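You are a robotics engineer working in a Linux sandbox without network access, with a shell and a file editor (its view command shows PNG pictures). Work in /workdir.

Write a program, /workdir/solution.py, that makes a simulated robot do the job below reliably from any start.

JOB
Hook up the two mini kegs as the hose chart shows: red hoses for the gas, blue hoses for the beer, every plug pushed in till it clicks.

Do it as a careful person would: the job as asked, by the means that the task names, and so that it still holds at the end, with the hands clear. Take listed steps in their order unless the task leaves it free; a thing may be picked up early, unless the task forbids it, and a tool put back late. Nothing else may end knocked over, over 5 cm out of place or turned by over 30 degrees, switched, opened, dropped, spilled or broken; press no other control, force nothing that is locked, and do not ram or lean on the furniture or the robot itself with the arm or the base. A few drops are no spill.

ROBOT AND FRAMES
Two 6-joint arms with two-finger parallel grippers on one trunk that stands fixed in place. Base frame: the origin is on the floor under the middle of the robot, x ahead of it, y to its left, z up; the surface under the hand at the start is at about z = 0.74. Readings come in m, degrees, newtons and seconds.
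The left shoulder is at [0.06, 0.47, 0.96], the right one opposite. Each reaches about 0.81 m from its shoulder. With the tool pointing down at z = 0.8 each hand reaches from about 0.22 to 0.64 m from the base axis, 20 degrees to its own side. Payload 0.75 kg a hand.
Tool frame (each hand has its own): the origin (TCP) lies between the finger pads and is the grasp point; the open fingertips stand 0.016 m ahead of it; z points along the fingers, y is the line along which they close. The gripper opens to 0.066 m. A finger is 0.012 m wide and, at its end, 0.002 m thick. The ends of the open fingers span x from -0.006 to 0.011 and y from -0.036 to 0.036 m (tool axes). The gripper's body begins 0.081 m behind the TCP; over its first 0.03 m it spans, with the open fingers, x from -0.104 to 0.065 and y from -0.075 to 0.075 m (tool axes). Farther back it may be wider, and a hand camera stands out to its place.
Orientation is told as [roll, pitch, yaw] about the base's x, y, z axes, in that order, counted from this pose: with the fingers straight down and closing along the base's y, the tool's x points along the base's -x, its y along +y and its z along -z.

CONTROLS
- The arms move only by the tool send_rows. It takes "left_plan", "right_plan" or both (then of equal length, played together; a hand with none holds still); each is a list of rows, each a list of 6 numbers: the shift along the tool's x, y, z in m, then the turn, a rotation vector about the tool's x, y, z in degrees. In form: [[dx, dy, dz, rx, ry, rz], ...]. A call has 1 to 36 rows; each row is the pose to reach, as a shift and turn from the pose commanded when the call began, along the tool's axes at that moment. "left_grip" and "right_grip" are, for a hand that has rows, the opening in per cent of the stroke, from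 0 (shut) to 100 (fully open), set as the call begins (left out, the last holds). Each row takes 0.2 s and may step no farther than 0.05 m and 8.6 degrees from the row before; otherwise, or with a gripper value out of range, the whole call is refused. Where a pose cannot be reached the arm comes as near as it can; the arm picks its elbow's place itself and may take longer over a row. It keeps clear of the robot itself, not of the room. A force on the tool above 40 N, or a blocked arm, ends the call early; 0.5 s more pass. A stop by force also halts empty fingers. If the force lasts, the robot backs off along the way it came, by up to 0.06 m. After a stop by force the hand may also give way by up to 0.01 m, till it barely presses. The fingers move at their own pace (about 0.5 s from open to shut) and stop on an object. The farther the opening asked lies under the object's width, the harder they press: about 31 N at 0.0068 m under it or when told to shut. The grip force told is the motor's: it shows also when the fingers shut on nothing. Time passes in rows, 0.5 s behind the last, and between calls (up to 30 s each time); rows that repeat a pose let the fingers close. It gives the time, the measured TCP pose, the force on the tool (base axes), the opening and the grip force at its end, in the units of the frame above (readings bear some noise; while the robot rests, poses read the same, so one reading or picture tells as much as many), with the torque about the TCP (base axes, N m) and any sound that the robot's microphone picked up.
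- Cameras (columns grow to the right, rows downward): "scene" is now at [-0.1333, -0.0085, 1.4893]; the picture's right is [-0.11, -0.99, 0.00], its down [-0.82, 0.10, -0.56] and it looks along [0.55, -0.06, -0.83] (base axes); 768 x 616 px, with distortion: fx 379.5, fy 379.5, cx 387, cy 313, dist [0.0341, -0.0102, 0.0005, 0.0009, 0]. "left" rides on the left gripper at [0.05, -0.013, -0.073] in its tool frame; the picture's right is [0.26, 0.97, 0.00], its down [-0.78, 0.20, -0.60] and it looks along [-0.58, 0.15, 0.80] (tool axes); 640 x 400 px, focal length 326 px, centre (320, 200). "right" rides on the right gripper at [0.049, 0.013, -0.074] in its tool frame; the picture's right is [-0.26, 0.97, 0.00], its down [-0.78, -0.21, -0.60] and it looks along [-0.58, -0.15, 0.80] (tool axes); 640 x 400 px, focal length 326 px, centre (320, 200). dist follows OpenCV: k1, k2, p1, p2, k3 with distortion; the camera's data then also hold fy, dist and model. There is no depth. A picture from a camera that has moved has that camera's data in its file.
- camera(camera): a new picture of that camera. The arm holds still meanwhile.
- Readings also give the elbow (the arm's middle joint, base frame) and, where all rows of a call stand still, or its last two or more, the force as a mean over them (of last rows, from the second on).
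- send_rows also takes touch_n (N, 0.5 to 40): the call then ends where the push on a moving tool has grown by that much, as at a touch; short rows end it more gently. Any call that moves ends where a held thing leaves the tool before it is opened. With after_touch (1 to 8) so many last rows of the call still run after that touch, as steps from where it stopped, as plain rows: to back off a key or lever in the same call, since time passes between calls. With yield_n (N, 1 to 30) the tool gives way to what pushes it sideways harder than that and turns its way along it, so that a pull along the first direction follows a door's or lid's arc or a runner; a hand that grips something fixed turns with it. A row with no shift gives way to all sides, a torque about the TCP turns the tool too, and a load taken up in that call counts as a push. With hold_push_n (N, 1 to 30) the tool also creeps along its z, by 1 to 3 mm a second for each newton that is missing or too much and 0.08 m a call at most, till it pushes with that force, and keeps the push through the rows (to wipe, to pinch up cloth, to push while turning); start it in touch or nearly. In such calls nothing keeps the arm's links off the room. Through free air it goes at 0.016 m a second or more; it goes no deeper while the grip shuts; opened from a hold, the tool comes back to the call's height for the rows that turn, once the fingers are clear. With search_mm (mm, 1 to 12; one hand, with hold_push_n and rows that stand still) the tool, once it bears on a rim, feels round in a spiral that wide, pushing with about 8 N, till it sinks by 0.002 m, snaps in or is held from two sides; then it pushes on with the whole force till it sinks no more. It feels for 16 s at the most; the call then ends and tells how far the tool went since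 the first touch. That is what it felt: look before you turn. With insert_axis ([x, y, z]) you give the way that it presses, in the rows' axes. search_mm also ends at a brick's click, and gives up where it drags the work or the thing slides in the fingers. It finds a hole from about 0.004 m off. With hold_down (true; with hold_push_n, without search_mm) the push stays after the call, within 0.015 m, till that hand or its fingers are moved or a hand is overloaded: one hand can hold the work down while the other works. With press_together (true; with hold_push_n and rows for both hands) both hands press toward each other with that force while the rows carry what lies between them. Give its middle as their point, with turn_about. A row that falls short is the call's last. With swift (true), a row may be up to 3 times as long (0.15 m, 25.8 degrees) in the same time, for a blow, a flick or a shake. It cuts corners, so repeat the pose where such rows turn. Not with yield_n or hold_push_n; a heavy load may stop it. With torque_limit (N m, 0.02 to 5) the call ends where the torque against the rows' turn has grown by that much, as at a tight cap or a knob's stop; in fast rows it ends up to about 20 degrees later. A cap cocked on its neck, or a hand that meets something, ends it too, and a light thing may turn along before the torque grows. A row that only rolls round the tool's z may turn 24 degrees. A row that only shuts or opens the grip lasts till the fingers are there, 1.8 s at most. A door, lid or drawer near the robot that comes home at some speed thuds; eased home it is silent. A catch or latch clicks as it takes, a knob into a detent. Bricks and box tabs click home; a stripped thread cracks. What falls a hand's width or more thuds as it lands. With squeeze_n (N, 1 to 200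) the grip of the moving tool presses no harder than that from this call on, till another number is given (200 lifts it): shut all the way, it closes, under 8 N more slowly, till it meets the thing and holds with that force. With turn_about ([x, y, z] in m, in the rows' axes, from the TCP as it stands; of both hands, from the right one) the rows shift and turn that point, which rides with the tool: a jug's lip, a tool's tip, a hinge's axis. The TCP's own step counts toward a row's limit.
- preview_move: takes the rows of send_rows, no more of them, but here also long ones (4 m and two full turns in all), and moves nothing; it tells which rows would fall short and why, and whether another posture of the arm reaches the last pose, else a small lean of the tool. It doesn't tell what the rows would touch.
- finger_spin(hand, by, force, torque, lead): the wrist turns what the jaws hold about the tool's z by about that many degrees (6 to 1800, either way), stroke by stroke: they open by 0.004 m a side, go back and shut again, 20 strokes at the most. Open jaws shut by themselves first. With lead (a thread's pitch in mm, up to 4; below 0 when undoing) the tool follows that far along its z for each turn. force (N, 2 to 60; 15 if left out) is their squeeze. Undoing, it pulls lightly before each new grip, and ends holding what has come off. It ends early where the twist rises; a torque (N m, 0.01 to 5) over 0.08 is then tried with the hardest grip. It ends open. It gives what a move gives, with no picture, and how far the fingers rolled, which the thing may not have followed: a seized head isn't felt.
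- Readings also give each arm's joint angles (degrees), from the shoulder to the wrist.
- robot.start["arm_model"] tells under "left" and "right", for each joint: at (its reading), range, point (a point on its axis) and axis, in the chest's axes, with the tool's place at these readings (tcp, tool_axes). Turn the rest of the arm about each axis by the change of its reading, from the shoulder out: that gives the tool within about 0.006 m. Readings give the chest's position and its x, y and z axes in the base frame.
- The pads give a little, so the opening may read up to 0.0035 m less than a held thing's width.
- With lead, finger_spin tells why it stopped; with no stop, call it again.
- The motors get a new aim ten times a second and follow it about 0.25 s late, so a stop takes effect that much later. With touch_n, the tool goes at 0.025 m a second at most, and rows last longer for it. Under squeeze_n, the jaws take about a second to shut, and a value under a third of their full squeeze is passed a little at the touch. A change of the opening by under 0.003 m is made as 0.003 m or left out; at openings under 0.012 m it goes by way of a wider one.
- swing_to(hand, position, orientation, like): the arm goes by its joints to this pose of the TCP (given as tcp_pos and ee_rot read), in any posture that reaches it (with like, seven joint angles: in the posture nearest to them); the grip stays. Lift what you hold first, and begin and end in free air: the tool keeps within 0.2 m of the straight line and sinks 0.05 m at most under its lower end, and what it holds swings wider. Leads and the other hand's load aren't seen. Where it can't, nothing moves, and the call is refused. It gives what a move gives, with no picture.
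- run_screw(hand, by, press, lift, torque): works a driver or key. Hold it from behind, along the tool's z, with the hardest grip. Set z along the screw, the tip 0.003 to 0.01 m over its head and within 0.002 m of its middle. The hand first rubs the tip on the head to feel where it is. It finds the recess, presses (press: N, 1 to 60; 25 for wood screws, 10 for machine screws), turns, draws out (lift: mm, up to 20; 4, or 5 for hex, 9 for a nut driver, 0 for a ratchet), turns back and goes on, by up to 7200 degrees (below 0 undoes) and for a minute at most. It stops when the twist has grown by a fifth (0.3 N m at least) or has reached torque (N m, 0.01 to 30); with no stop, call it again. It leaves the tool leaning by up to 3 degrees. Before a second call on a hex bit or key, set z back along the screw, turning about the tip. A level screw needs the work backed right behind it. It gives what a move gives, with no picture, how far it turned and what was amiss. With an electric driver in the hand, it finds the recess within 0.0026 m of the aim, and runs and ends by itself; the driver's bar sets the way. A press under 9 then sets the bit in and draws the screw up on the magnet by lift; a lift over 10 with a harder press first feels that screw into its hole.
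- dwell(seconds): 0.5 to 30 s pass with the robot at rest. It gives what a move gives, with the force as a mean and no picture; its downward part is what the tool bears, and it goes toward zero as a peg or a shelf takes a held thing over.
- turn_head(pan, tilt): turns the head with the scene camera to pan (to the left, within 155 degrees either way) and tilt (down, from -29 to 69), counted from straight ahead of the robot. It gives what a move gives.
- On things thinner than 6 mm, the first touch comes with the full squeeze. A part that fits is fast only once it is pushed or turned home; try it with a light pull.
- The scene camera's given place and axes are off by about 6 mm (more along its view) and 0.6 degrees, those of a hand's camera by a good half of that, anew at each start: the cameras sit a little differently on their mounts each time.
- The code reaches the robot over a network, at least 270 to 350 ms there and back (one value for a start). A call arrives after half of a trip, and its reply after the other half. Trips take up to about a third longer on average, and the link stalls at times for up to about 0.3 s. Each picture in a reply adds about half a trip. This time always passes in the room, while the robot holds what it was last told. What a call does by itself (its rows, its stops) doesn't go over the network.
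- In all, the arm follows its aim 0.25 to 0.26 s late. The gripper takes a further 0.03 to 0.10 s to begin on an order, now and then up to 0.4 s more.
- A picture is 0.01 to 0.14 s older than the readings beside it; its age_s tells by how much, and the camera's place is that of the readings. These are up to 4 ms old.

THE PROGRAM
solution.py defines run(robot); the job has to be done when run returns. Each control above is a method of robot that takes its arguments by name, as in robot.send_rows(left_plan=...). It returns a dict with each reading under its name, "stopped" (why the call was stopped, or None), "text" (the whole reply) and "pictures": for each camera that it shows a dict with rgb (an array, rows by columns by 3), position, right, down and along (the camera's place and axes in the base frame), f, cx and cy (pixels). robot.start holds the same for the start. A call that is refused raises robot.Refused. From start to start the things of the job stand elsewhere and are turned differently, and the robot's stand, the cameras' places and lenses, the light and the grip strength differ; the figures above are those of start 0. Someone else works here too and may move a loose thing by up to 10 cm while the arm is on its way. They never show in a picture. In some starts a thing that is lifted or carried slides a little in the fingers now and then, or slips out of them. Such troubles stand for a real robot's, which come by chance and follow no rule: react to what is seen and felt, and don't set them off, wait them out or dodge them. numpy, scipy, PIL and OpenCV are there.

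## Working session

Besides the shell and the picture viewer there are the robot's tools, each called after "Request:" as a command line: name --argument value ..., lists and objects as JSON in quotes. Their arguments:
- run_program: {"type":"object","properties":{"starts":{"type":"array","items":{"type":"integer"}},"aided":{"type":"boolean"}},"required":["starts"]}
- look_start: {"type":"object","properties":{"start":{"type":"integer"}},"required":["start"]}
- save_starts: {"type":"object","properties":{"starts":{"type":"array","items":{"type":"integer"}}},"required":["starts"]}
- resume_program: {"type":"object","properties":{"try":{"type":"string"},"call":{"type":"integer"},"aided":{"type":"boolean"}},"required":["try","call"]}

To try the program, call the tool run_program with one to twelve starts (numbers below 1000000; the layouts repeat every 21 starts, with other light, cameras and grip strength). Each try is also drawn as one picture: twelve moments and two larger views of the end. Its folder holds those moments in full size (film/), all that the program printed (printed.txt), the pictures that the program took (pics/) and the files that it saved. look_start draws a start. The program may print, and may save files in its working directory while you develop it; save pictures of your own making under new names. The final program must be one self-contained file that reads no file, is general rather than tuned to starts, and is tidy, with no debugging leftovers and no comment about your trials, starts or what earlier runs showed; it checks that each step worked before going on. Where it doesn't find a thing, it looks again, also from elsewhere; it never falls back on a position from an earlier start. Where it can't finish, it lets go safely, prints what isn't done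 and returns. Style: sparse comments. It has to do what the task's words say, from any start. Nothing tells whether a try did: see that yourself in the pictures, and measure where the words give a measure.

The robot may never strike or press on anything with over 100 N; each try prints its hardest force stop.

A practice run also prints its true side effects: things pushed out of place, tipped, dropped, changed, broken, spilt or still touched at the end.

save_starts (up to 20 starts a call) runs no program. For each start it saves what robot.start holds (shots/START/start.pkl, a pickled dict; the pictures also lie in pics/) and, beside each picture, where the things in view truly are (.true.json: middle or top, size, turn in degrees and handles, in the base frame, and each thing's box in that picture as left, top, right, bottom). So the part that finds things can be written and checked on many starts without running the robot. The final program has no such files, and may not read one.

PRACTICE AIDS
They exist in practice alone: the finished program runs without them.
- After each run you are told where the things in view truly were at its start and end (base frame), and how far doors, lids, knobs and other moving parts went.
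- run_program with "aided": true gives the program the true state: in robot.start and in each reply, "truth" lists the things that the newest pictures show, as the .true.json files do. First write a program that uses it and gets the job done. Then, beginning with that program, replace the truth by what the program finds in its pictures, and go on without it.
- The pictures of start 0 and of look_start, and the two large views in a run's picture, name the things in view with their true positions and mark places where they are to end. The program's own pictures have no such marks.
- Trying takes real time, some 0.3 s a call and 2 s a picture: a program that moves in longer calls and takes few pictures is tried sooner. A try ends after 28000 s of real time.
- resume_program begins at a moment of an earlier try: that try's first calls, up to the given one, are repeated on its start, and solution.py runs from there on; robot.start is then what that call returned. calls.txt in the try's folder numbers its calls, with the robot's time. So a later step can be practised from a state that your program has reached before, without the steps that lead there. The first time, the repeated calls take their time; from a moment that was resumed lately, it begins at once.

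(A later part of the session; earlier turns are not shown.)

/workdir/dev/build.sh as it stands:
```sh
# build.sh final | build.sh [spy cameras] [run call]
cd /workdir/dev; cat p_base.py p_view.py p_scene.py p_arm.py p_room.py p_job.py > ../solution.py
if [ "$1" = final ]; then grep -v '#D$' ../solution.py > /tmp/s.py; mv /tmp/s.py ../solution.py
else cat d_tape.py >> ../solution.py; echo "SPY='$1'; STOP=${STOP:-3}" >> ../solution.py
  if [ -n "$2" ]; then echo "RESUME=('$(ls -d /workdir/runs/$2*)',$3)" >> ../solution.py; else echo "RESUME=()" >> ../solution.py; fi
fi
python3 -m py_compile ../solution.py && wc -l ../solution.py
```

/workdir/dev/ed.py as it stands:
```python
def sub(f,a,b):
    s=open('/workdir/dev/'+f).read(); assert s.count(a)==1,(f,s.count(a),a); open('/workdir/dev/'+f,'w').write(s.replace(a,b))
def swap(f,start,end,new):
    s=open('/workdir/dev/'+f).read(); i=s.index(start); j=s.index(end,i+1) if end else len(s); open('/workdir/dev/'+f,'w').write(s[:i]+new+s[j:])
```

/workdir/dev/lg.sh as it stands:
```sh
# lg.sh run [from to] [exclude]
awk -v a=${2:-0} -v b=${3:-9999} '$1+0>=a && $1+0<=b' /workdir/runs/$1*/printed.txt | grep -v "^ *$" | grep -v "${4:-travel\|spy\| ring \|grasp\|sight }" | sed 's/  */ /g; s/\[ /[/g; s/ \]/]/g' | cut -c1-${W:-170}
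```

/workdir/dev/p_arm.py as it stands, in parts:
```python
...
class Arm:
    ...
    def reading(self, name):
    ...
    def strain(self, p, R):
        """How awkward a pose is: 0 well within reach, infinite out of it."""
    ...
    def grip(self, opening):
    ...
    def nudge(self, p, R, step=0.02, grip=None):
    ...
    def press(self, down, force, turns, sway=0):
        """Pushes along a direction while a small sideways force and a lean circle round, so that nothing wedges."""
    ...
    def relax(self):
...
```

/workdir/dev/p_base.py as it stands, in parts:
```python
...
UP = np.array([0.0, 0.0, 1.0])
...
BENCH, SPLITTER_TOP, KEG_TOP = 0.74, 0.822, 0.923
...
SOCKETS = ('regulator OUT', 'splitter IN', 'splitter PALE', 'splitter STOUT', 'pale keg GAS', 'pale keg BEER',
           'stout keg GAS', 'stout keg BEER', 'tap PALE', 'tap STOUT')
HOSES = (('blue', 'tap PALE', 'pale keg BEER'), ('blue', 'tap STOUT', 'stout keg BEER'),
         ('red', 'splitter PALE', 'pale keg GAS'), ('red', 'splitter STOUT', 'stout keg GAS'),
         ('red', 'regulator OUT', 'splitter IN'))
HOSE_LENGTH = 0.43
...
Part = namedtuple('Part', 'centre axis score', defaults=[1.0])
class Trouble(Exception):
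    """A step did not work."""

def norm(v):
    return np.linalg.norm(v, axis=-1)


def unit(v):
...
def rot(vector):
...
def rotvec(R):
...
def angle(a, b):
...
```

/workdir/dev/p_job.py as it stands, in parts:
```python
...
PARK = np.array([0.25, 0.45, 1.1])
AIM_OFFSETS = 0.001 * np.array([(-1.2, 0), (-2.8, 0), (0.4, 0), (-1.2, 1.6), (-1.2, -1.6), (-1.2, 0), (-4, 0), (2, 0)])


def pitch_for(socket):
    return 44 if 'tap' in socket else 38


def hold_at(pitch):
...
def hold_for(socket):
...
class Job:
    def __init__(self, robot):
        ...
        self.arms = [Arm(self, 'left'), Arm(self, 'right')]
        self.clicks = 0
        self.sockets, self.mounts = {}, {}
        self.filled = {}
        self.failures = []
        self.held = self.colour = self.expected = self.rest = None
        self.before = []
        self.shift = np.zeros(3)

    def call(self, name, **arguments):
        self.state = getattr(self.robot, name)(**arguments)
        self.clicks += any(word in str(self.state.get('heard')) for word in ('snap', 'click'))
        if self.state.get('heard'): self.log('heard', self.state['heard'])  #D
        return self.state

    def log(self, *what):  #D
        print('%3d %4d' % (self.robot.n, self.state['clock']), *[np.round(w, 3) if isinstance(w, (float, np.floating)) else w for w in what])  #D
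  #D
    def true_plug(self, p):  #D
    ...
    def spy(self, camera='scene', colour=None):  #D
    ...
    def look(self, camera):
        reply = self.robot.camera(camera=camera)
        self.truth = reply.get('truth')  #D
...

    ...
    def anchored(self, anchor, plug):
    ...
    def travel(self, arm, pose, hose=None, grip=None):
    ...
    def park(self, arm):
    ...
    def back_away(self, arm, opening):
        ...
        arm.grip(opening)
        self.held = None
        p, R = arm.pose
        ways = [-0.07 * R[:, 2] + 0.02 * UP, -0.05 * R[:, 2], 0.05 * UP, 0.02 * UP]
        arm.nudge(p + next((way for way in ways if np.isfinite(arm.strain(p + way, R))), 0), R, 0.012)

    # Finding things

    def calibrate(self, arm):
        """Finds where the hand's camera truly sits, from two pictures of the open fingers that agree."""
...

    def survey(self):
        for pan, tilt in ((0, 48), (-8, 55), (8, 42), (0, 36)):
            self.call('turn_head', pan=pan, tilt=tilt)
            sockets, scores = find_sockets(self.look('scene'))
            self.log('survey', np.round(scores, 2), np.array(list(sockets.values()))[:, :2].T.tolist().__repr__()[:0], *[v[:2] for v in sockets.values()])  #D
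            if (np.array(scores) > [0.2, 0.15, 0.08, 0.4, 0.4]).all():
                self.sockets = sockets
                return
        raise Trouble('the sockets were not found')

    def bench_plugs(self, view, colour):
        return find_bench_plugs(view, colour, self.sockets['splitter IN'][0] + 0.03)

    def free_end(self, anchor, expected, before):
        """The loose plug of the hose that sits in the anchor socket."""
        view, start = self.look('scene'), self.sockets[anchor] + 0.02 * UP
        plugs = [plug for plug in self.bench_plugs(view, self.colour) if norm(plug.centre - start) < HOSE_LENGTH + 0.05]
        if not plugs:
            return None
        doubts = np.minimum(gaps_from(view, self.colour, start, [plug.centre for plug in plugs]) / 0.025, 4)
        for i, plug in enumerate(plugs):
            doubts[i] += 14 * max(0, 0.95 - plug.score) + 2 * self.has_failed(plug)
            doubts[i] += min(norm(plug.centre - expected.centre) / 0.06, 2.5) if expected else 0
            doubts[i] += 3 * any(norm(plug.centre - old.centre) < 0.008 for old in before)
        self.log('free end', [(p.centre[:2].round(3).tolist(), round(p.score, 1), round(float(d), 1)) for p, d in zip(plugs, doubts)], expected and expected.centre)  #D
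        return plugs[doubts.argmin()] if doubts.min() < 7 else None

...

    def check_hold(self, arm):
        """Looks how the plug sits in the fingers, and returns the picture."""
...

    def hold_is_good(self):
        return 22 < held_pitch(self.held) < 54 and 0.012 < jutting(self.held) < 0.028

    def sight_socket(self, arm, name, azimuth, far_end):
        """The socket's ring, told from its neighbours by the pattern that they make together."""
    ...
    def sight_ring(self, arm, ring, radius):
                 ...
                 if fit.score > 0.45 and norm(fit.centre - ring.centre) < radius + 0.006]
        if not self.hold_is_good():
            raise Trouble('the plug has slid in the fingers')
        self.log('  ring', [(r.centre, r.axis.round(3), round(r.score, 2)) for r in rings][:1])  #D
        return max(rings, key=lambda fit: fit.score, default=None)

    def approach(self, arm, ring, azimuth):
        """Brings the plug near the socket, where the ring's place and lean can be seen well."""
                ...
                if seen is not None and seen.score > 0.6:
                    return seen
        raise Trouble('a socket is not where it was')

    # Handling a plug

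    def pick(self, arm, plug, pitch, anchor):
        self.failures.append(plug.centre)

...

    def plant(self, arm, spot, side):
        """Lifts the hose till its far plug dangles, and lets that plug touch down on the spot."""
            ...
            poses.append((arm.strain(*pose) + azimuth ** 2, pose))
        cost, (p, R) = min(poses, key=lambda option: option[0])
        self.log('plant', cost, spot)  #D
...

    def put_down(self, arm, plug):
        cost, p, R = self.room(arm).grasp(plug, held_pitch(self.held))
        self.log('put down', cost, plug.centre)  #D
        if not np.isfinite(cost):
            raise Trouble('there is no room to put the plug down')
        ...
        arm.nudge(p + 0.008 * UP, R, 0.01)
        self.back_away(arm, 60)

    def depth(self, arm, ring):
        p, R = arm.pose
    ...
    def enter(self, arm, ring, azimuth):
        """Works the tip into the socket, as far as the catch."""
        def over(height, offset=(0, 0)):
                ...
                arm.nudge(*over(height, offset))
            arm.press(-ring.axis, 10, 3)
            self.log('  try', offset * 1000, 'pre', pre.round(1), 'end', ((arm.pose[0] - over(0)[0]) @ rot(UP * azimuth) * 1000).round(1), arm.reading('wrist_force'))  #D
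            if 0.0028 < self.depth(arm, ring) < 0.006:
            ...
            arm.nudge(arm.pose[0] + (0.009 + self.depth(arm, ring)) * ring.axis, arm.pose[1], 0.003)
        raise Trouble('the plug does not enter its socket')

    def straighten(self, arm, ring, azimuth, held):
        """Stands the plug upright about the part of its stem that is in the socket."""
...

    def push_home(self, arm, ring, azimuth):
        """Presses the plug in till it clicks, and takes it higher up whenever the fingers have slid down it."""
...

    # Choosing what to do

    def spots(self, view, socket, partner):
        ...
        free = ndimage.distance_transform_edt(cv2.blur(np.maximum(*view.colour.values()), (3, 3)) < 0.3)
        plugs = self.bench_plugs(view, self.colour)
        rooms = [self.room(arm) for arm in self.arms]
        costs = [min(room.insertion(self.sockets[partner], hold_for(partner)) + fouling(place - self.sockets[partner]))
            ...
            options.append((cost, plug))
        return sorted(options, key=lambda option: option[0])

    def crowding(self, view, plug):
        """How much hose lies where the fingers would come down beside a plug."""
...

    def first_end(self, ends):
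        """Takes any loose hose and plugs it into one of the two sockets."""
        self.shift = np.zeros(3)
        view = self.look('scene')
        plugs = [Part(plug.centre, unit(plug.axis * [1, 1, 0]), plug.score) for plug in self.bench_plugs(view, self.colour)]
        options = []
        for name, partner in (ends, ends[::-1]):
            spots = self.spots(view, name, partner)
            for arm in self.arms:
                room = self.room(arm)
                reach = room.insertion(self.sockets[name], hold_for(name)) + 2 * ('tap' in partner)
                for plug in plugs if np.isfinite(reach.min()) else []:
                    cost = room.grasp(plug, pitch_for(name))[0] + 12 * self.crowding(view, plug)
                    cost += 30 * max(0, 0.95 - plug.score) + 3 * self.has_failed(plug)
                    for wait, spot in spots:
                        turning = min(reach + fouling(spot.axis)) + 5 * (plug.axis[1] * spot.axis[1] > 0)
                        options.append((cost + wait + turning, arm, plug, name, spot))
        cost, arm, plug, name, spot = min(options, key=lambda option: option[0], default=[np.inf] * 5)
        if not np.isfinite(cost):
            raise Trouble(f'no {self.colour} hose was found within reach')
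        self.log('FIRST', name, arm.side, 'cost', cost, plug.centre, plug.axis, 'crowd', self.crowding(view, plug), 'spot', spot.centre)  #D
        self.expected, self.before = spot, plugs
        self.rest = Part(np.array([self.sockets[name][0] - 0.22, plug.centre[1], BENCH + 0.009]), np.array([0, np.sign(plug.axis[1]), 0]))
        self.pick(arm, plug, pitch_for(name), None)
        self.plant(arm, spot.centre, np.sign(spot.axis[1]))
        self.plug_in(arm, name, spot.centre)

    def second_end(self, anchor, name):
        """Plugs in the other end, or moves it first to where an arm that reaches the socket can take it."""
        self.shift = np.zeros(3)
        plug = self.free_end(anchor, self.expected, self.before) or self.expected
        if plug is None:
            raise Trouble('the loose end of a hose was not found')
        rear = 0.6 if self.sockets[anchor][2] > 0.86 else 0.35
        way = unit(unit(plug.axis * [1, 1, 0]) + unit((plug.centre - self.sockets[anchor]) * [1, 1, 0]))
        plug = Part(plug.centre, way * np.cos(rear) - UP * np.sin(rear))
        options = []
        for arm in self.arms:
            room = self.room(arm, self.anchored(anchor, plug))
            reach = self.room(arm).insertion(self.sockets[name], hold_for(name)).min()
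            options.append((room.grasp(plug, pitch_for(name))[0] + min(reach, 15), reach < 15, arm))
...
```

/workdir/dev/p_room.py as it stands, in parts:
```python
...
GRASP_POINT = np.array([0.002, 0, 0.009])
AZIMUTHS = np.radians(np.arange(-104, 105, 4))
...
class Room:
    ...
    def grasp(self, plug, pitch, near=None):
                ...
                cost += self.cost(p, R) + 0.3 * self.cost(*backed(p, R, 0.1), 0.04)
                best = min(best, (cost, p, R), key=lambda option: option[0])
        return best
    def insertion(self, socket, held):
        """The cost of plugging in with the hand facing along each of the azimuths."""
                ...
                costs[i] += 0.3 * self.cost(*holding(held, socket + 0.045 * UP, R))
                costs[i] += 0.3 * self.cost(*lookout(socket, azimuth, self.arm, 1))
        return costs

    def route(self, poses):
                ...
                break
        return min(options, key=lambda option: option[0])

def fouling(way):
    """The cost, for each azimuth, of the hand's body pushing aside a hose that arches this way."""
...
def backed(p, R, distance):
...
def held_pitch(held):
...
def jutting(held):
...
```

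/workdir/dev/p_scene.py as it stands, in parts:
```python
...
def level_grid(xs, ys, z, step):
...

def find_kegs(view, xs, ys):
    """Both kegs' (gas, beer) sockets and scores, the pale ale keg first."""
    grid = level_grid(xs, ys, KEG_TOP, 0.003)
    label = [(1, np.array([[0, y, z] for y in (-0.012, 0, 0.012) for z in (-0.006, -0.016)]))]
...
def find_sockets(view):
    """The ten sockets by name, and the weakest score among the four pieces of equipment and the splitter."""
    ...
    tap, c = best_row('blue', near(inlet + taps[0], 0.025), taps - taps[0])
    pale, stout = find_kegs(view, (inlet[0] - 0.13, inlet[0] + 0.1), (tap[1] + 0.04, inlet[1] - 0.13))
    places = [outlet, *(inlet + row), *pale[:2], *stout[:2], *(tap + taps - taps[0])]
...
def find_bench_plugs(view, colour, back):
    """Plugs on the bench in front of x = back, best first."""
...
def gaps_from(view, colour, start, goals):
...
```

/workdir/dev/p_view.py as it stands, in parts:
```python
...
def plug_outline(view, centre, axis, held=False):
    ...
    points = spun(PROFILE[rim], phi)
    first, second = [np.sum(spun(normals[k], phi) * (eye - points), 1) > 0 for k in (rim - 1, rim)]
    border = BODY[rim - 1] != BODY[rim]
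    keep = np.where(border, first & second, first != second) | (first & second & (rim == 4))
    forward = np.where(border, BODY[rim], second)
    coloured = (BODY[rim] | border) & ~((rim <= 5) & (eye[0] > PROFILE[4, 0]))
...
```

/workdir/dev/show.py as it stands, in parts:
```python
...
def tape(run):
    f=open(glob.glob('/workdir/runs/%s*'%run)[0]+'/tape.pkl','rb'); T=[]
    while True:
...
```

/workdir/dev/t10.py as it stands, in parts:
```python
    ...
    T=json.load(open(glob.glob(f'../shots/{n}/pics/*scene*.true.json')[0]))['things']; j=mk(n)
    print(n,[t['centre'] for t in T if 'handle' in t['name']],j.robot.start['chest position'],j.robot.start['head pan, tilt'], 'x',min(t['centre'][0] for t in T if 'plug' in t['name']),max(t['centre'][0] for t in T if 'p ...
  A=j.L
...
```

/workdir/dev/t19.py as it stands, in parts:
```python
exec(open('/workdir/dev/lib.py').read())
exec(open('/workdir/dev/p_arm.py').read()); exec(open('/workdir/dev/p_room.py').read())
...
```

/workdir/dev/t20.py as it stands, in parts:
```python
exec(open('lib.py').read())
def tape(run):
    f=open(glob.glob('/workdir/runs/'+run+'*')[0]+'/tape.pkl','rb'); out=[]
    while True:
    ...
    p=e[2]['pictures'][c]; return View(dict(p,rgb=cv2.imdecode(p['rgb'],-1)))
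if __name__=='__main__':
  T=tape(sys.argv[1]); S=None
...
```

```bash
cd /workdir/dev; cat > /tmp/e.py <<'E'
exec(open('/workdir/dev/ed.py').read())
f='p_job.py'
swap(f,'AIM_OFFSETS =','def pitch_for','''HEAD_POSES = ((0, 48), (-14, 56), (14, 56), (0, 40))
AIM_OFFSETS = 0.001 * np.array([(-0.7, 0), (0.7, 0), (-2.2, 0), (-0.7, 1.6), (-0.7, -1.6)])


''')
swap(f,'        self.clicks = 0','    def log(','''        self.clicks = 0
        self.sockets, self.mounts, self.filled = {}, {}, set()
        self.arm = self.held = self.colour = self.expected = self.rest = None
        self.tried, self.before = [], []
        self.shift = np.zeros(3)

    def call(self, name, **arguments):
        try:
            reply = getattr(self.robot, name)(**arguments)
        except self.robot.Refused as refusal:
            raise Trouble(f'{name} was refused: {refusal}') from None
        self.clicks += any(word in str(reply.get('heard')) for word in ('snap', 'click'))
        self.state = {**self.state, **reply}
        if reply.get('heard'): self.log('heard', name, reply['heard'])  #D
        return reply

''')
sub(f,"reply = self.robot.camera(camera=camera)","reply = self.call('camera', camera=camera)")
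swap(f,'    def survey(self):','    def bench_plugs','''    def survey(self):
        for pan, tilt in HEAD_POSES:
            self.call('turn_head', pan=pan, tilt=tilt)
            sockets, scores = find_sockets(self.look('scene'))
            self.log('survey', np.round(scores, 2), *[v[:2] for v in sockets.values()])  #D
            if (np.array(scores) > [0.2, 0.15, 0.08, 0.4, 0.4]).all():
                self.sockets = sockets
                return
        raise Trouble('the sockets were not found')

    def overviews(self):
        """Pictures of the bench from one head pose after another. The kegs stand loose, so they are followed."""
        for i, (pan, tilt) in enumerate(HEAD_POSES):
            if norm(np.subtract(self.state['head pan, tilt'], (pan, tilt))) > 2:
                self.call('turn_head', pan=pan, tilt=tilt)
            view = self.look('scene')
            kegs = find_kegs(view, self.sockets['splitter IN'], self.sockets['tap PALE'])
            for (gas, beer, score), names in zip(kegs, (SOCKETS[4:6], SOCKETS[6:8])):
                moved = max(norm(gas - self.sockets[names[0]]), norm(beer - self.sockets[names[1]]))
                if i == 0 and score > 0.45 and moved > 0.012 + 0.012 * len(self.filled & set(names)):
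                    self.log('KEG MOVED', names, moved, gas, beer)  #D
                    self.sockets.update(zip(names, (gas, beer)))
            yield view

''')
swap(f,'    def free_end(','    def check_hold','''    def free_end(self, view, plugs, anchor):
        """Which of the plugs is the loose one of the hose that sits in the anchor socket."""
        start = self.sockets[anchor] + 0.02 * UP
        plugs = [plug for plug in plugs if norm(plug.centre - start) < HOSE_LENGTH + 0.05]
        if not plugs:
            return None
        doubts = np.minimum(gaps_from(view, self.colour, start, [plug.centre for plug in plugs]) / 0.025, 4)
        for i, plug in enumerate(plugs):
            doubts[i] += 14 * max(0, 0.95 - plug.score) + 0.7 * self.tries_at(plug)
            doubts[i] += min(norm(plug.centre - self.expected.centre) / 0.06, 2.5) if self.expected else 0
            doubts[i] += 3 * any(norm(plug.centre - old.centre) < 0.008 for old in self.before)
        self.log('free end', [(p.centre[:2].round(3).tolist(), round(p.score, 1), round(float(d), 1)) for p, d in zip(plugs, doubts)], self.expected and self.expected.centre)  #D
        return plugs[doubts.argmin()] if doubts.min() < 7 else None

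    def tries_at(self, plug):
        return sum(norm(plug.centre - place) < 0.02 for place in self.tried)

    def sight_plug(self, arm, guess, radius, sd_axis, others=()):
        """The plug near the guess, unless it is rather one of the others."""
        def miss(fit, plug):
            return norm(fit.centre - plug.centre) + angle(fit.axis, plug.axis) / 4000

        fits = [fit for fit in find_plugs(self.look(arm.side), self.colour, *guess[:2], radius, sd_axis)
                if fit.score > 0.5 and norm(fit.centre - guess.centre) < 1.5 * radius + 0.005
                and all(miss(fit, guess) < miss(fit, other) for other in others)]
        self.log('  sight', [(f.centre.round(3).tolist(), f.axis.round(2).tolist(), round(f.score, 2)) for f in fits], self.true_plug(guess.centre))  #D
        return max(fits, default=None, key=lambda fit: fit.score - 0.1 * miss(fit, guess) / radius)

''')
sub(f,"""                    return seen
        raise Trouble('a socket is not where it was')
""","""                    return seen
        return None
""")
swap(f,'    def pick(','    def plant(','''    def pick(self, arm, plug, pitch, anchor, plugs):
        """Closes in on one of the plugs look by look, grasps it and lifts it."""
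        def grasp(near=None):
            cost, p, R = self.room(arm, self.anchored(anchor, plug)).grasp(plug, pitch, near)
            if p is not None: self.log('  grasp', arm.side, 'cost', cost, 'pitch', np.degrees(np.arcsin(plug.axis @ R[:, 2])), 'y_z', R[2, 1])  #D
            if cost > 30:
                raise Trouble('there is no room to grasp a plug')
            return p, R

        def found(seen):
            if seen is None:
                raise Trouble('a plug is not where it was')
            return seen

        self.tried.append(plug.centre)
        others = [other for other in plugs if other.score > 0.85 and norm(other.centre - plug.centre) > 0.012]
        pose, self.arm = grasp(), arm
        self.travel(arm, backed(*pose, 0.1), self.anchored(anchor, plug), grip=100)
        seen = found(self.sight_plug(arm, plug, 0.04, 15 if anchor is None else 25, others))
        plug, self.shift = seen, np.clip(seen.centre - plug.centre, -0.02, 0.02) * [0.7, 0.7, 0]
        pose = grasp()
        if norm(rotvec(pose[1] @ arm.pose[1].T)) > 0.4:
            self.travel(arm, backed(*pose, 0.1), self.anchored(anchor, plug))
            plug = found(self.sight_plug(arm, plug, 0.025, 20))
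            pose = grasp(pose[1])
        for distance, opening in ((0.05, 70), (0.022, 52)):
            arm.nudge(*backed(*pose, distance), grip=opening)
            plug = found(self.sight_plug(arm, plug, 0.015, 15) or self.sight_plug(arm, plug, 0.025, 25))
            pose = grasp(pose[1])
        if anchor is not None:
            arm.nudge(*backed(*pose, 0.008))
            plug = self.sight_plug(arm, plug, 0.015, 10) or plug
            pose = grasp(pose[1])
        p, R = pose
        arm.nudge(p, R, 0.008)
        self.spy(arm.side)  #D
        arm.grip(0)
        self.log('  shut', arm.reading('grip_width') * 1000, (arm.pose[0] - p) @ R * 1000)  #D
        if not 0.0135 < arm.reading('grip_width') < 0.0195:
            raise Trouble('the fingers did not close on the plug alone')
        self.held = Part(GRASP_POINT, plug.axis @ R)
        arm.nudge(p + 0.06 * UP, R, 0.012)
        self.check_hold(arm)
        self.need_good_hold()

''')
sub(f,"""    def hold_is_good(self):
        return 22 < held_pitch(self.held) < 54 and 0.012 < jutting(self.held) < 0.028
""","""    def need_good_hold(self):
        if not (22 < held_pitch(self.held) < 56 and 0.012 < jutting(self.held) < 0.028):
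            raise Trouble('the plug sits badly in the fingers')
""")
sub(f,"""        if not self.hold_is_good():
            raise Trouble('the plug has slid in the fingers')
        self.log('  ring',""","""        self.need_good_hold()
        self.log('  ring',""")
sub(f,'''        """Works the tip into the socket, as far as the catch."""''','''        """Works the tip into the socket as far as the catch, and gives the ring as last seen; None if it fails."""''')
sub(f,"""            arm.press(-ring.axis, 10, 3)
""","""            if self.depth(arm, ring) < -0.005:
                self.log('  BLOCKED', self.depth(arm, ring) * 1000)  #D
                break
            arm.press(-ring.axis, 10, 3)
""")
sub(f,"""        raise Trouble('the plug does not enter its socket')
""","""        arm.nudge(arm.pose[0] + 0.03 * ring.axis, arm.pose[1], 0.006)
        return None
""")
swap(f,'    def push_home(','    # Choosing what','''    def push_home(self, arm, ring, azimuth, pitch):
        """Presses the plug in till it clicks, and takes it anew whenever it sits low or askew in the fingers."""
        clicks = self.clicks
        for force, sway in ((16, 0), (18, 2.5), (20, 4), (24, 2), (24, 4), (28, 3)):
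            if jutting(self.held) < 0.017 or not -9 < held_pitch(self.held) - pitch < 14:
                self.log('  regrip')  #D
                higher = Part(GRASP_POINT + 0.002 * hold_at(pitch).axis, hold_at(pitch).axis)
                arm.grip(40)
                self.straighten(arm, ring, azimuth, higher)
                arm.grip(0)
                self.held = higher
                self.check_hold(arm)
            self.straighten(arm, ring, azimuth, self.held)
            p0 = arm.pose[0]  #D
            arm.press(-ring.axis, force, 3, sway)
            self.log('  push', force, ((arm.pose[0] - p0) @ rot(UP * azimuth) * 1000).round(1), arm.reading('wrist_force'))  #D
            if self.clicks > clicks:
                return
            arm.relax()
            self.check_hold(arm)
        raise Trouble('the plug does not click')

    def plug_in(self, arm, name, far_end):
        socket, clicks = self.sockets[name], self.clicks
        dislike = fouling(far_end - socket)
        for _ in range(3):
            self.shift = np.zeros(3)
            costs = self.room(arm).insertion(socket, self.held) + dislike
            ring = self.sight_socket(arm, name, AZIMUTHS[costs.argmin()], far_end)
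            self.spy()  #D
            self.need_good_hold()
            costs = self.room(arm).insertion(ring.centre, self.held) + dislike
            azimuth = AZIMUTHS[costs.argmin()]
            self.log('insert', name, arm.side, 'cost', costs.min(), 'az', np.degrees(azimuth))  #D
            if costs.min() > 25:
                raise Trouble(f'there is no room for the hand at {name}')
            ring = self.approach(arm, ring, azimuth)
            ring = ring and self.enter(arm, ring, azimuth)
            if ring:
                break
            self.log('NOT ENTERED')  #D
            dislike += 3 * np.exp(-((AZIMUTHS - azimuth) / 0.2) ** 2)
        else:
            raise Trouble(f'the plug does not go into {name}')
        self.spy()  #D
        if self.clicks == clicks:
            self.push_home(arm, ring, azimuth, pitch_for(name))
        self.filled.add(name)
        self.log('SEATED', name)  #D
        self.back_away(arm, 45)
        self.spy()  #D

''')
swap(f,'    def first_end(',None,'''    def first_end(self, ends):
        """Takes any loose hose and plugs it into one of the two sockets."""
        for view in self.overviews():
            plugs = [Part(centre, unit(axis * [1, 1, 0]), score) for centre, axis, score in self.bench_plugs(view)]
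            cost, arm, plug, name, spot = min(self.openings(view, plugs, ends), key=first, default=[np.inf] * 5)
            if np.isfinite(cost):
                break
        else:
            raise Trouble(f'no loose {self.colour} hose was found within reach')
        self.log('FIRST', name, arm.side, 'cost', cost, plug.centre, plug.axis, 'crowd', self.crowding(view, plug), 'spot', spot.centre)  #D
        self.expected, self.before = spot, plugs
        self.rest = Part(np.array([self.sockets[name][0] - 0.22, plug.centre[1], BENCH + 0.009]),
                         np.array([0, np.copysign(1, plug.axis[1]), 0]))
        self.pick(arm, plug, pitch_for(name), None, plugs)
        self.plant(arm, spot.centre, np.sign(spot.axis[1]))
        self.plug_in(arm, name, spot.centre)

    def openings(self, view, plugs, ends):
        """The ways to begin with a hose, as (cost, arm, plug, socket, spot for its other end)."""
        for name, partner in (ends, ends[::-1]):
            spots = self.spots(view, name, partner)
            for arm in self.arms:
                room = self.room(arm)
                reach = room.insertion(self.sockets[name], hold_for(name)) + 2 * ('tap' in partner)
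                for plug in plugs if np.isfinite(reach.min()) else []:
                    cost = room.grasp(plug, pitch_for(name))[0] + 12 * self.crowding(view, plug)
                    cost += 30 * max(0, 0.95 - plug.score) + 3 * self.tries_at(plug)
                    for wait, spot in spots:
                        turning = min(reach + fouling(spot.axis)) + 5 * (plug.axis[1] * spot.axis[1] > 0)
                        yield cost + wait + turning, arm, plug, name, spot

    def second_end(self, anchor, name):
        """Plugs in the other end, or moves it first to where an arm that reaches the socket can take it."""
        for view in self.overviews():
            plugs = self.bench_plugs(view)
            plug = self.free_end(view, plugs, anchor)
            if plug is not None:
                break
        plug, self.expected = plug or self.expected, None
        if plug is None:
            raise Trouble('the loose end of a hose was not found')
        rear = 0.6 if self.sockets[anchor][2] > 0.86 else 0.35
        way = unit(unit(plug.axis * [1, 1, 0]) + unit((plug.centre - self.sockets[anchor]) * [1, 1, 0]))
        plug = Part(plug.centre, way * np.cos(rear) - UP * np.sin(rear))
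        options = []
        for arm in self.arms:
            room = self.room(arm, self.anchored(anchor, plug))
            reach = self.room(arm).insertion(self.sockets[name], hold_for(name)).min()
            options.append((room.grasp(plug, pitch_for(name))[0] + min(reach, 15), reach < 15, arm))
        cost, reaches, arm = min(options, key=first)
        self.log('SECOND', name, arm.side, 'cost', cost, reaches, plug.centre)  #D
        self.rest = self.spots(view, anchor, name)[0][1]
        self.pick(arm, plug, pitch_for(name), anchor, plugs)
        if reaches:
            self.plug_in(arm, name, self.sockets[anchor])

    def clear_hands(self):
        """Lays down what a hand still holds, and parks both arms."""
        for attempt in range(3):
            try:
                if self.held is not None and self.arm.reading('grip_width') > 0.004 and attempt < 2:
                    self.put_down(self.arm, self.rest)
                elif self.arm is not None:
                    self.back_away(self.arm, 60)
            except Trouble as trouble:
                print('Trying again:', trouble)
                self.log('TROUBLE in recovery', trouble)  #D
        for arm in self.arms:
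            self.park(arm)
        self.shift = np.zeros(3)

    def connect(self, colour, *ends):
        self.colour, self.tried = colour, []
        for _ in range(14):
            todo = [name for name in ends if name not in self.filled]
            try:
                self.clear_hands()
                if not todo:
                    return
                if len(todo) == 2:
                    self.first_end(ends)
                else:
                    self.second_end(ends[ends[0] == todo[0]], todo[0])
            except Trouble as trouble:
                print('Trying again:', trouble)
                self.log('TROUBLE', trouble)  #D
                self.troubles = getattr(self, 'troubles', 0) + 1  #D
                self.spy()  #D
                if self.troubles >= STOP: raise RuntimeError  #D
        self.clear_hands()
        if not self.filled.issuperset(ends):
            raise Trouble(f'the hose from {ends[0]} to {ends[1]} could not be connected')


def run(robot):
    job = Job(robot)
    try:
        for arm in job.arms:
            job.calibrate(arm)
            job.park(arm)
        job.survey()
        for hose in HOSES:
            job.connect(*hose)
    except Trouble as trouble:
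        print('Giving up:', trouble)
    job.look('scene')  #D
    missing = [name for name in SOCKETS if name not in job.filled]
    print('Not plugged in: ' + ', '.join(missing) if missing else 'All five hoses are plugged in.')
''')
sub(f,"""    def bench_plugs(self, view, colour):
        return find_bench_plugs(view, colour,""","""    def bench_plugs(self, view):
        return find_bench_plugs(view, self.colour,""")
sub(f,"plugs = self.bench_plugs(view, self.colour)\n        rooms","plugs = self.bench_plugs(view)\n        rooms")
sub(f,"""        arm.nudge(p + next((way for way in ways if np.isfinite(arm.strain(p + way, R))), 0), R, 0.012)
""","""        arm.nudge(p + next((way for way in ways if np.isfinite(arm.strain(p + way, R))), 0), R, 0.012)
        self.arm = None
""")
sub(f,"""    def put_down(self, arm, plug):
        cost""","""    def put_down(self, arm, plug):
        arm.relax()
        arm.nudge(arm.pose[0] + 0.03 * UP, arm.pose[1], 0.006)
        cost""")
sub(f,"""        self.back_away(arm, 60)

    def depth""","""        self.expected = plug
        self.back_away(arm, 60)

    def depth""")
sub(f,"cost, (p, R) = min(poses, key=lambda option: option[0])","cost, (p, R) = min(poses, key=first)")
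sub(f,"return sorted(options, key=lambda option: option[0])","return sorted(options, key=first)")
sub('p_base.py',"def norm(v):","def first(option):\n    return option[0]\n\n\ndef norm(v):")
sub('p_room.py',"best = min(best, (cost, p, R), key=lambda option: option[0])","best = min(best, (cost, p, R), key=first)")
sub('p_room.py',"return min(options, key=lambda option: option[0])","return min(options, key=first)")
sub('p_room.py',"""arm, 1))
        return costs
""","""arm, 1))
        return (costs + ndimage.maximum_filter1d(np.where(np.isfinite(costs), costs, 0), 5)) / 2
""")
sub('p_scene.py','''def find_kegs(view, xs, ys):
    """Both kegs' (gas, beer) sockets and scores, the pale ale keg first."""
    grid = level_grid(xs, ys, KEG_TOP, 0.003)''','''def find_kegs(view, inlet, tap):
    """The (gas, beer) sockets and scores of the two kegs between the splitter and the taps, the pale ale first."""
    grid = level_grid((inlet[0] - 0.16, inlet[0] + 0.1), (tap[1] + 0.04, inlet[1] - 0.13), KEG_TOP, 0.003)''')
sub('p_scene.py',"find_kegs(view, (inlet[0] - 0.13, inlet[0] + 0.1), (tap[1] + 0.04, inlet[1] - 0.13))","find_kegs(view, inlet, tap)")
E
python3 /tmp/e.py; python3 - <<'E'
exec(open('/workdir/dev/t20.py').read().split("if __name__")[0].replace("'lib.py'","'/workdir/dev/lib.py'",1))
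T=tape('026_start0')
for n in (0,9,10,12): print(T[n][0], [k for k in T[n][2].keys()], T[n][2].get('head pan, tilt'))
E
STOP=6 sh build.sh scene
```

```text
start ['stopped', 'text', 'clock', 'left_tcp_pos', 'left_ee_rot', 'left_wrist_force', 'left_wrist_torque', 'left_grip_width', 'left_grasp_force', 'left_joint angles', 'left_elbow', 'right_tcp_pos', 'right_ee_rot', 'right_wrist_force', 'right_wrist_torque', 'right_grip_width', 'right_grasp_force', 'right_joint angles', 'right_elbow', 'chest position', 'chest axes', 'head pan, tilt', 'truth', 'pictures', 'arm_model'] [-6.6, 56.1]
turn_head ['stopped', 'text', 'clock', 'left_tcp_pos', 'left_ee_rot', 'left_wrist_force', 'left_wrist_torque', 'left_grip_width', 'left_grasp_force', 'left_joint angles', 'left_elbow', 'right_tcp_pos', 'right_ee_rot', 'right_wrist_force', 'right_wrist_torque', 'right_grip_width', 'right_grasp_force', 'right_joint angles', 'right_elbow', 'chest position', 'chest axes', 'head pan, tilt', 'truth', 'pictures'] [0.0, 48.0]
camera ['stopped', 'text', 'taken', 'truth', 'pictures'] None
send_rows ['stopped', 'text', 'clock', 'left_tcp_pos', 'left_ee_rot', 'left_wrist_force', 'left_mean force', 'left_wrist_torque', 'left_grip_width', 'left_grasp_force', 'left_joint angles', 'left_elbow', 'right_tcp_pos', 'right_ee_rot', 'right_wrist_force', 'right_mean force', 'right_wrist_torque', 'right_grip_width', 'right_grasp_force', 'right_joint angles', 'right_elbow', "right joints allow a turn about the tool's z of", 'chest position', 'chest axes', 'head pan, tilt', 'truth', 'pictures'] [0.0, 48.0]
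1425 ../solution.py
```

```bash
cd /workdir/dev; python3 - <<'E'
exec(open('/workdir/dev/ed.py').read())
sub('p_job.py',"""        arm.relax()
        arm.grip(opening)
        self.held = None
""","""        self.held = None
        arm.relax()
        arm.grip(opening)
""")
sub('p_view.py',"first, second = [np.sum","front, rear = [np.sum")
sub('p_view.py',"keep = np.where(border, first & second, first != second) | (first & second & (rim == 4))","keep = np.where(border, front & rear, front != rear) | (front & rear & (rim == 4))")
sub('p_view.py',"BODY[rim], second)","BODY[rim], rear)")
E
STOP=6 sh build.sh scene; python3 -m pyflakes ../solution.py 2>&1 | head
```

```text
1425 ../solution.py
python3.13: No module named pyflakes
```

Request:
run_program --starts '[1,2,3,14]' --aided true

```text
start 1: the program ran to its end; ended at 229 s after 119 calls; force stops 0; side effects: none; picture: runs/028_start1/film.png
truly, at the start (base frame, m): red gas hose middle [0.42, 0.116, 0.745]; red plug middle [0.443, 0.356, 0.749], turned 167.0 degrees; red plug middle [0.392, -0.123, 0.749], turned -99.0 degrees; red gas hose middle [0.383, 0.006, 0.744]; red plug middle [0.339, 0.243, 0.749], turned -174.0 degrees; red plug middle [0.417, -0.233, 0.749], turned -178.0 degrees; red gas hose middle [0.272, -0.065, 0.746]; red plug middle [0.245, 0.172, 0.749], turned -169.0 degrees; red plug middle [0.23, -0.294, 0.749], turned -117.0 degrees; blue beer hose middle [0.333, -0.185, 0.744]; blue plug middle [0.316, 0.055, 0.749], turned -177.0 degrees; blue plug middle [0.317, -0.425, 0.749], turned 163.0 degrees; blue beer hose middle [0.285, -0.238, 0.745]; blue plug middle [0.296, 0.002, 0.749], turned -96.0 degrees; blue plug middle [0.28, -0.479, 0.749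], turned 173.0 degrees; pale ale tap handle middle [0.478, -0.355, 0.895], turned to 0.0 degrees (shut 0.0, open 35.0)
truly, at the end (base frame, m): red gas hose middle [0.42, 0.116, 0.745]; red plug middle [0.443, 0.356, 0.749], turned 167.0 degrees; red plug middle [0.392, -0.123, 0.749], turned -99.0 degrees; red gas hose middle [0.383, 0.006, 0.744]; red plug middle [0.339, 0.243, 0.749], turned -174.0 degrees; red plug middle [0.417, -0.233, 0.749], turned -178.0 degrees; red gas hose middle [0.272, -0.065, 0.746]; red plug middle [0.245, 0.172, 0.749], turned -169.0 degrees; red plug middle [0.23, -0.294, 0.749], turned -117.0 degrees; blue beer hose middle [0.414, -0.324, 0.895]; blue plug middle [0.292, -0.217, 0.752], turned 40.0 degrees; blue plug middle [0.548, -0.355, 0.9], turned -96.0 degrees; blue beer hose middle [0.285, -0.238, 0.745]; blue plug middle [0.296, 0.002, 0.749], turned -96.0 degrees; blue plug middle [0.28, -0.479, 0.749], turned 171.0 degrees; stout tap handle middle [0.478, -0.435, 0.895], turned to 0.0 degrees (shut 0.0, open 35.0)
truly, parts that move: pale ale tap handle turns from 0 (shut) to 35 (open) degrees: 0 at the start, 0 to 0 on the way, 0 at the end; stout tap handle turns from 0 (shut) to 35 (open) degrees: 0 at the start, 0 to 0 on the way, 0 at the end

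start 2: the program ran to its end; ended at 247 s after 134 calls; force stops 0; side effects: kl blue hose4 b is still touched; picture: runs/028_start2/film.png
truly, at the start (base frame, m): red gas hose middle [0.443, 0.089, 0.744]; red plug middle [0.455, 0.33, 0.749], turned 173.0 degrees; red plug middle [0.431, -0.151, 0.749], turned 175.0 degrees; red gas hose middle [0.46, 0.015, 0.746]; red plug middle [0.468, 0.255, 0.749], turned 149.0 degrees; red plug middle [0.442, -0.224, 0.749], turned 20.0 degrees; red gas hose middle [0.302, 0.073, 0.744]; red plug middle [0.316, 0.313, 0.749], turned 176.0 degrees; red plug middle [0.29, -0.168, 0.749], turned 176.0 degrees; blue beer hose middle [0.471, -0.113, 0.747]; blue plug middle [0.498, 0.125, 0.75], turned 166.0 degrees; blue plug middle [0.458, -0.353, 0.749], turned -10.0 degrees; blue beer hose middle [0.355, -0.18, 0.744]; blue plug middle [0.333, 0.06, 0.749], turned -175.0 degrees; blue plug middle [0.377, -0.42, 0.749], turned -175.0 degrees; pale ale tap handle middle [0.528, -0.305, 0.895], turned to 0.0 degrees (shut 0.0, open 35.0)
truly, at the end (base frame, m): red gas hose middle [0.442, 0.089, 0.744]; red plug middle [0.455, 0.33, 0.749], turned 164.0 degrees; red plug middle [0.431, -0.152, 0.749], turned 159.0 degrees; red gas hose middle [0.456, -0.041, 0.744]; red plug middle [0.465, 0.199, 0.749], turned 173.0 degrees; red plug middle [0.439, -0.282, 0.749], turned 163.0 degrees; red gas hose middle [0.302, 0.073, 0.744]; red plug middle [0.316, 0.313, 0.749], turned 176.0 degrees; red plug middle [0.29, -0.168, 0.749], turned 176.0 degrees; blue beer hose middle [0.461, -0.411, 0.93]; blue plug middle [0.359, -0.297, 0.758], turned -3.0 degrees; blue plug middle [0.578, -0.491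, 0.968], turned -38.0 degrees; blue beer hose middle [0.611, -0.147, 1.009]; blue plug middle [0.607, -0.001, 0.933], turned -147.0 degrees; blue plug middle [0.598, -0.305, 0.9], turned -91.0 degrees; stout tap handle middle [0.528, -0.385, 0.895], turned to 0.0 degrees (shut 0.0, open 35.0)
truly, parts that move: pale ale tap handle turns from 0 (shut) to 35 (open) degrees: 0 at the start, 0 to 0 on the way, 0 at the end; stout tap handle turns from 0 (shut) to 35 (open) degrees: 0 at the start, 0 to 0 on the way, 0 at the end

start 3: the program ran to its end; ended at 734 s after 374 calls; force stops 0; side effects: none; picture: runs/028_start3/film.png
truly, at the start (base frame, m): red gas hose middle [0.372, 0.123, 0.744]; red plug middle [0.346, 0.362, 0.749], turned -176.0 degrees; red plug middle [0.366, -0.116, 0.749], turned 164.0 degrees; red gas hose middle [0.292, 0.025, 0.744]; red plug middle [0.276, 0.265, 0.749], turned -177.0 degrees; red plug middle [0.309, -0.216, 0.749], turned -177.0 degrees; red gas hose middle [0.24, -0.052, 0.744]; red plug middle [0.244, 0.188, 0.749], turned 178.0 degrees; red plug middle [0.236, -0.294, 0.749], turned 178.0 degrees; blue beer hose middle [0.427, -0.111, 0.744]; blue plug middle [0.437, 0.13, 0.749], turned 170.0 degrees; blue plug middle [0.412, -0.351, 0.749], turned 172.0 degrees; blue beer hose middle [0.35, -0.234, 0.744]; blue plug middle [0.373, 0.006, 0.749], turned 170.0 degrees; blue plug middle [0.328, -0.474, 0.749], turned 171.0 degrees; pale ale tap handle middle [0.478, -0.355, 0.895], turned to 0.0 degrees (shut 0.0, open 35.0)
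truly, at the end (base frame, m): red gas hose middle [0.371, 0.124, 0.744]; red plug middle [0.346, 0.364, 0.749], turned 178.0 degrees; red plug middle [0.369, -0.115, 0.749], turned 161.0 degrees; red gas hose middle [0.539, 0.09, 1.002]; red plug middle [0.52, 0.155, 0.832], turned -8.0 degrees; red plug middle [0.545, 0.004, 0.933], turned 168.0 degrees; red gas hose middle [0.24, -0.052, 0.744]; red plug middle [0.244, 0.188, 0.749], turned 178.0 degrees; red plug middle [0.236, -0.294, 0.749], turned 178.0 degrees; blue beer hose middle [0.542, -0.326, 1.033]; blue plug middle [0.573, -0.216, 0.933], turned 174.0 degrees; blue plug middle [0.548, -0.435, 0.9], turned -101.0 degrees; blue beer hose middle [0.548, -0.209, 1.02]; blue plug middle [0.55, -0.052, 0.933], turned 100.0 degrees; blue plug middle [0.548, -0.355, 0.9], turned -96.0 degrees; stout tap handle middle [0.478, -0.435, 0.895], turned to 0.0 degrees (shut 0.0, open 35.0)
truly, parts that move: pale ale tap handle turns from 0 (shut) to 35 (open) degrees: 0 at the start, 0 to 0 on the way, 0 at the end; stout tap handle turns from 0 (shut) to 35 (open) degrees: 0 at the start, 0 to 0 on the way, 0 at the end

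start 14: the program ran to its end; ended at 686 s after 354 calls; force stops 0; side effects: kl red hose3 is still touched; picture: runs/028_start14/film.png
truly, at the start (base frame, m): red gas hose middle [0.378, 0.097, 0.747]; red plug middle [0.433, 0.328, 0.749], turned 167.0 degrees; red plug middle [0.255, -0.102, 0.753], turned 157.0 degrees; red gas hose middle [0.373, -0.038, 0.744]; red plug middle [0.358, 0.202, 0.749], turned -176.0 degrees; red plug middle [0.39, -0.279, 0.749], turned -175.0 degrees; red gas hose middle [0.242, 0.006, 0.745]; red plug middle [0.223, 0.246, 0.75], turned -88.0 degrees; red plug middle [0.295, -0.226, 0.75], turned -69.0 degrees; blue beer hose middle [0.437, -0.106, 0.744]; blue plug middle [0.455, 0.134, 0.749], turned 174.0 degrees; blue plug middle [0.423, -0.346, 0.749], turned 173.0 degrees; blue beer hose middle [0.273, -0.084, 0.744]; blue plug middle [0.289, 0.155, 0.749], turned 167.0 degrees; blue plug middle [0.271, -0.325, 0.749], turned 178.0 degrees; pale ale keg middle [0.475, -0.03, 0.835], turned -94.0 degrees
truly, at the end (base frame, m): red gas hose middle [0.378, 0.096, 0.746]; red plug middle [0.434, 0.33, 0.749], turned 174.0 degrees; red plug middle [0.295, -0.13, 0.749], turned 171.0 degrees; red gas hose middle [0.378, -0.039, 0.744]; red plug middle [0.358, 0.201, 0.749], turned 175.0 degrees; red plug middle [0.418, -0.277, 0.749], turned -170.0 degrees; red gas hose middle [0.377, 0.066, 0.899]; red plug middle [0.223, 0.104, 0.752], turned -176.0 degrees; red plug middle [0.446, -0.047, 0.933], turned 15.0 degrees; blue beer hose middle [0.513, -0.337, 1.033]; blue plug middle [0.548, -0.435, 0.9], turned 170.0 degrees; blue plug middle [0.519, -0.226, 0.933], turned -66.0 degrees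; blue beer hose middle [0.518, -0.22, 1.025]; blue plug middle [0.476, -0.094, 0.933], turned 161.0 degrees; blue plug middle [0.548, -0.355, 0.9], turned -90.0 degrees; pale ale keg middle [0.461, -0.071, 0.831], turned -57.0 degrees
truly, parts that move: pale ale tap handle turns from 0 (shut) to 35 (open) degrees: 0 at the start, 0 to 0 on the way, 0 at the end; stout tap handle turns from 0 (shut) to 35 (open) degrees: 0 at the start, 0 to 0 on the way, 0 at the end
```

```bash
cd /workdir; for s in 1 2 3 14; do echo "== $s"; sh dev/lg.sh 028_start$s/ 0 999 zzz | grep "TROUBLE\|SEATED\|FIRST\|SECOND\|KEG\|BLOCK\|NOT EN\|regrip" | cut -c1-110; done
```

```text
== 1
== 2
== 3
== 14awk: fatal: cannot open file `/workdir/runs/028_start1/*/printed.txt' for reading: No such file or directory
awk: fatal: cannot open file `/workdir/runs/028_start2/*/printed.txt' for reading: No such file or directory
awk: fatal: cannot open file `/workdir/runs/028_start3/*/printed.txt' for reading: No such file or directory
awk: fatal: cannot open file `/workdir/runs/028_start14/*/printed.txt' for reading: No such file or directory
```

```bash
cd /workdir; sed -i 's#/workdir/runs/$1\*/printed#/workdir/runs/$1/printed#' dev/lg.sh; sed -i "s#'/workdir/runs/%s\*'%run#'/workdir/runs/%s'%run#" dev/show.py; sed -i "s#+run+'\*'#+run#" dev/t20.py; sed -i 's#runs/$2\*#runs/$2#' dev/build.sh; cat > dev/sm.sh <<'E'
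# sm.sh run-number: short summary of each start
for d in /workdir/runs/$1_start*; do echo "== $(basename $d)"; grep "TROUBLE\|SEATED\|KEG\|BLOCK\|NOT EN\|regrip\|Error\|Giving\|Not plugged\|All five\|thud${2}" $d/printed.txt | sed 's/  */ /g; s/\[ /[/g; s/ \]/]/g; s/^ //' | awk '{ $2=""; printf "%s; ", $0 } END {print ""}' | sed 's/SEATED /+/g; s/TROUBLE /!/g; s/  */ /g'; done
E
sh dev/sm.sh 028
```

```text
== 028_start1
53 +tap PALE; 64 !a plug is not where it was; 75 !a plug is not where it was; 86 !a plug is not where it was; 97 !a plug is not where it was; 108 !a plug is not where it was; 118 !a plug is not where it was; if >= STOP: raise RuntimeError #D; RuntimeError ; 
== 028_start14
44 +tap PALE; 64 !the plug sits badly in the fingers; 106 +pale keg BEER; 130 !the plug sits badly in the fingers; 140 KEG MOVED ('pale keg GAS', 'pale keg BEER') 0.055 [0.443 -0.0468 0.923] [0.471 -0.0952 0.923]; 173 +tap STOUT; 215 +stout keg BEER; 232 heard send_rows thud; 254 +pale keg GAS; 281 NOT ENTERED; 288 NOT ENTERED; 295 NOT ENTERED; 295 !the plug does not go into splitter PALE; 317 !the fingers did not close on the plug alone; 335 !the fingers did not close on the plug alone; 353 !the fingers did not close on the plug alone; if >= STOP: raise RuntimeError #D; RuntimeError ; 
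== 028_start2
44 +tap PALE; 83 +pale keg BEER; 99 !the plug sits badly in the fingers; 131 NOT ENTERED; OverflowError: convert float infinity to integer; 
== 028_start3
44 +tap PALE; 71 NOT ENTERED; 78 NOT ENTERED; 85 NOT ENTERED; 85 !the plug does not go into pale keg BEER; 123 regrip; 133 +pale keg BEER; 172 +tap STOUT; 214 +stout keg BEER; 257 +splitter PALE; 293 regrip; 303 +pale keg GAS; 317 !the fingers did not close on the plug alone; 331 !the fingers did not close on the plug alone; 345 !the fingers did not close on the plug alone; 359 !the fingers did not close on the plug alone; 373 !the fingers did not close on the plug alone; if >= STOP: raise RuntimeError #D; RuntimeError ; 
```

```bash
cd /workdir; W=260 sh dev/lg.sh 028_start1 53 76 "travel\|spy"; python3 dev/show.py 028_start1 3 0.8 58-65
```

```text
 53 92 heard send_rows snap
 53 92 push 16 [0.4 0.2 -4.9] [13.4, 3.3, 18.5]
 53 92 SEATED tap PALE
 59 105 free end [([0.272, -0.466], 1.3, 6.6), ([0.284, 0.008], 1.1, 7.1), ([0.284, -0.214], 1.0, 1.9), ([0.51, -0.418], 0.6, 8.3)] [0.3577 -0.2035 0.756]
 59 105 SECOND pale keg BEER right cost 0.836 True [0.284 -0.214 0.75]
 59 105 grasp right cost 0.672 pitch 38.0 y_z 0.0
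 61 112 sight [([0.304, -0.232, 0.755], [-0.38, 0.8, -0.46], 0.87)] [([0.292, -0.217, 0.752], 69)]
 61 112 grasp right cost 1.065 pitch 33.0 y_z 0.0
 63 115 sight [] [([0.292, -0.217, 0.752], 69)]
 64 115 sight [] [([0.292, -0.217, 0.752], 69)]
 64 115 TROUBLE a plug is not where it was
 70 128 free end [([0.272, -0.466], 1.3, 4.1), ([0.284, 0.008], 1.1, 4.6), ([0.284, -0.214], 0.9, 1.4), ([0.51, -0.418], 0.6, 5.8), ([0.484, -0.392], 0.6, 5.9)] None
 70 128 SECOND pale keg BEER right cost 0.836 True [0.284 -0.214 0.75]
 70 128 grasp right cost 0.672 pitch 38.0 y_z 0.0
 72 135 sight [([0.304, -0.232, 0.755], [-0.38, 0.81, -0.45], 0.87)] [([0.292, -0.217, 0.752], 69)]
 72 135 grasp right cost 1.079 pitch 33.0 y_z -0.0
 74 138 sight [] [([0.292, -0.217, 0.752], 69)]
 75 138 sight [] [([0.292, -0.217, 0.752], 69)]
 75 138 TROUBLE a plug is not where it was
```

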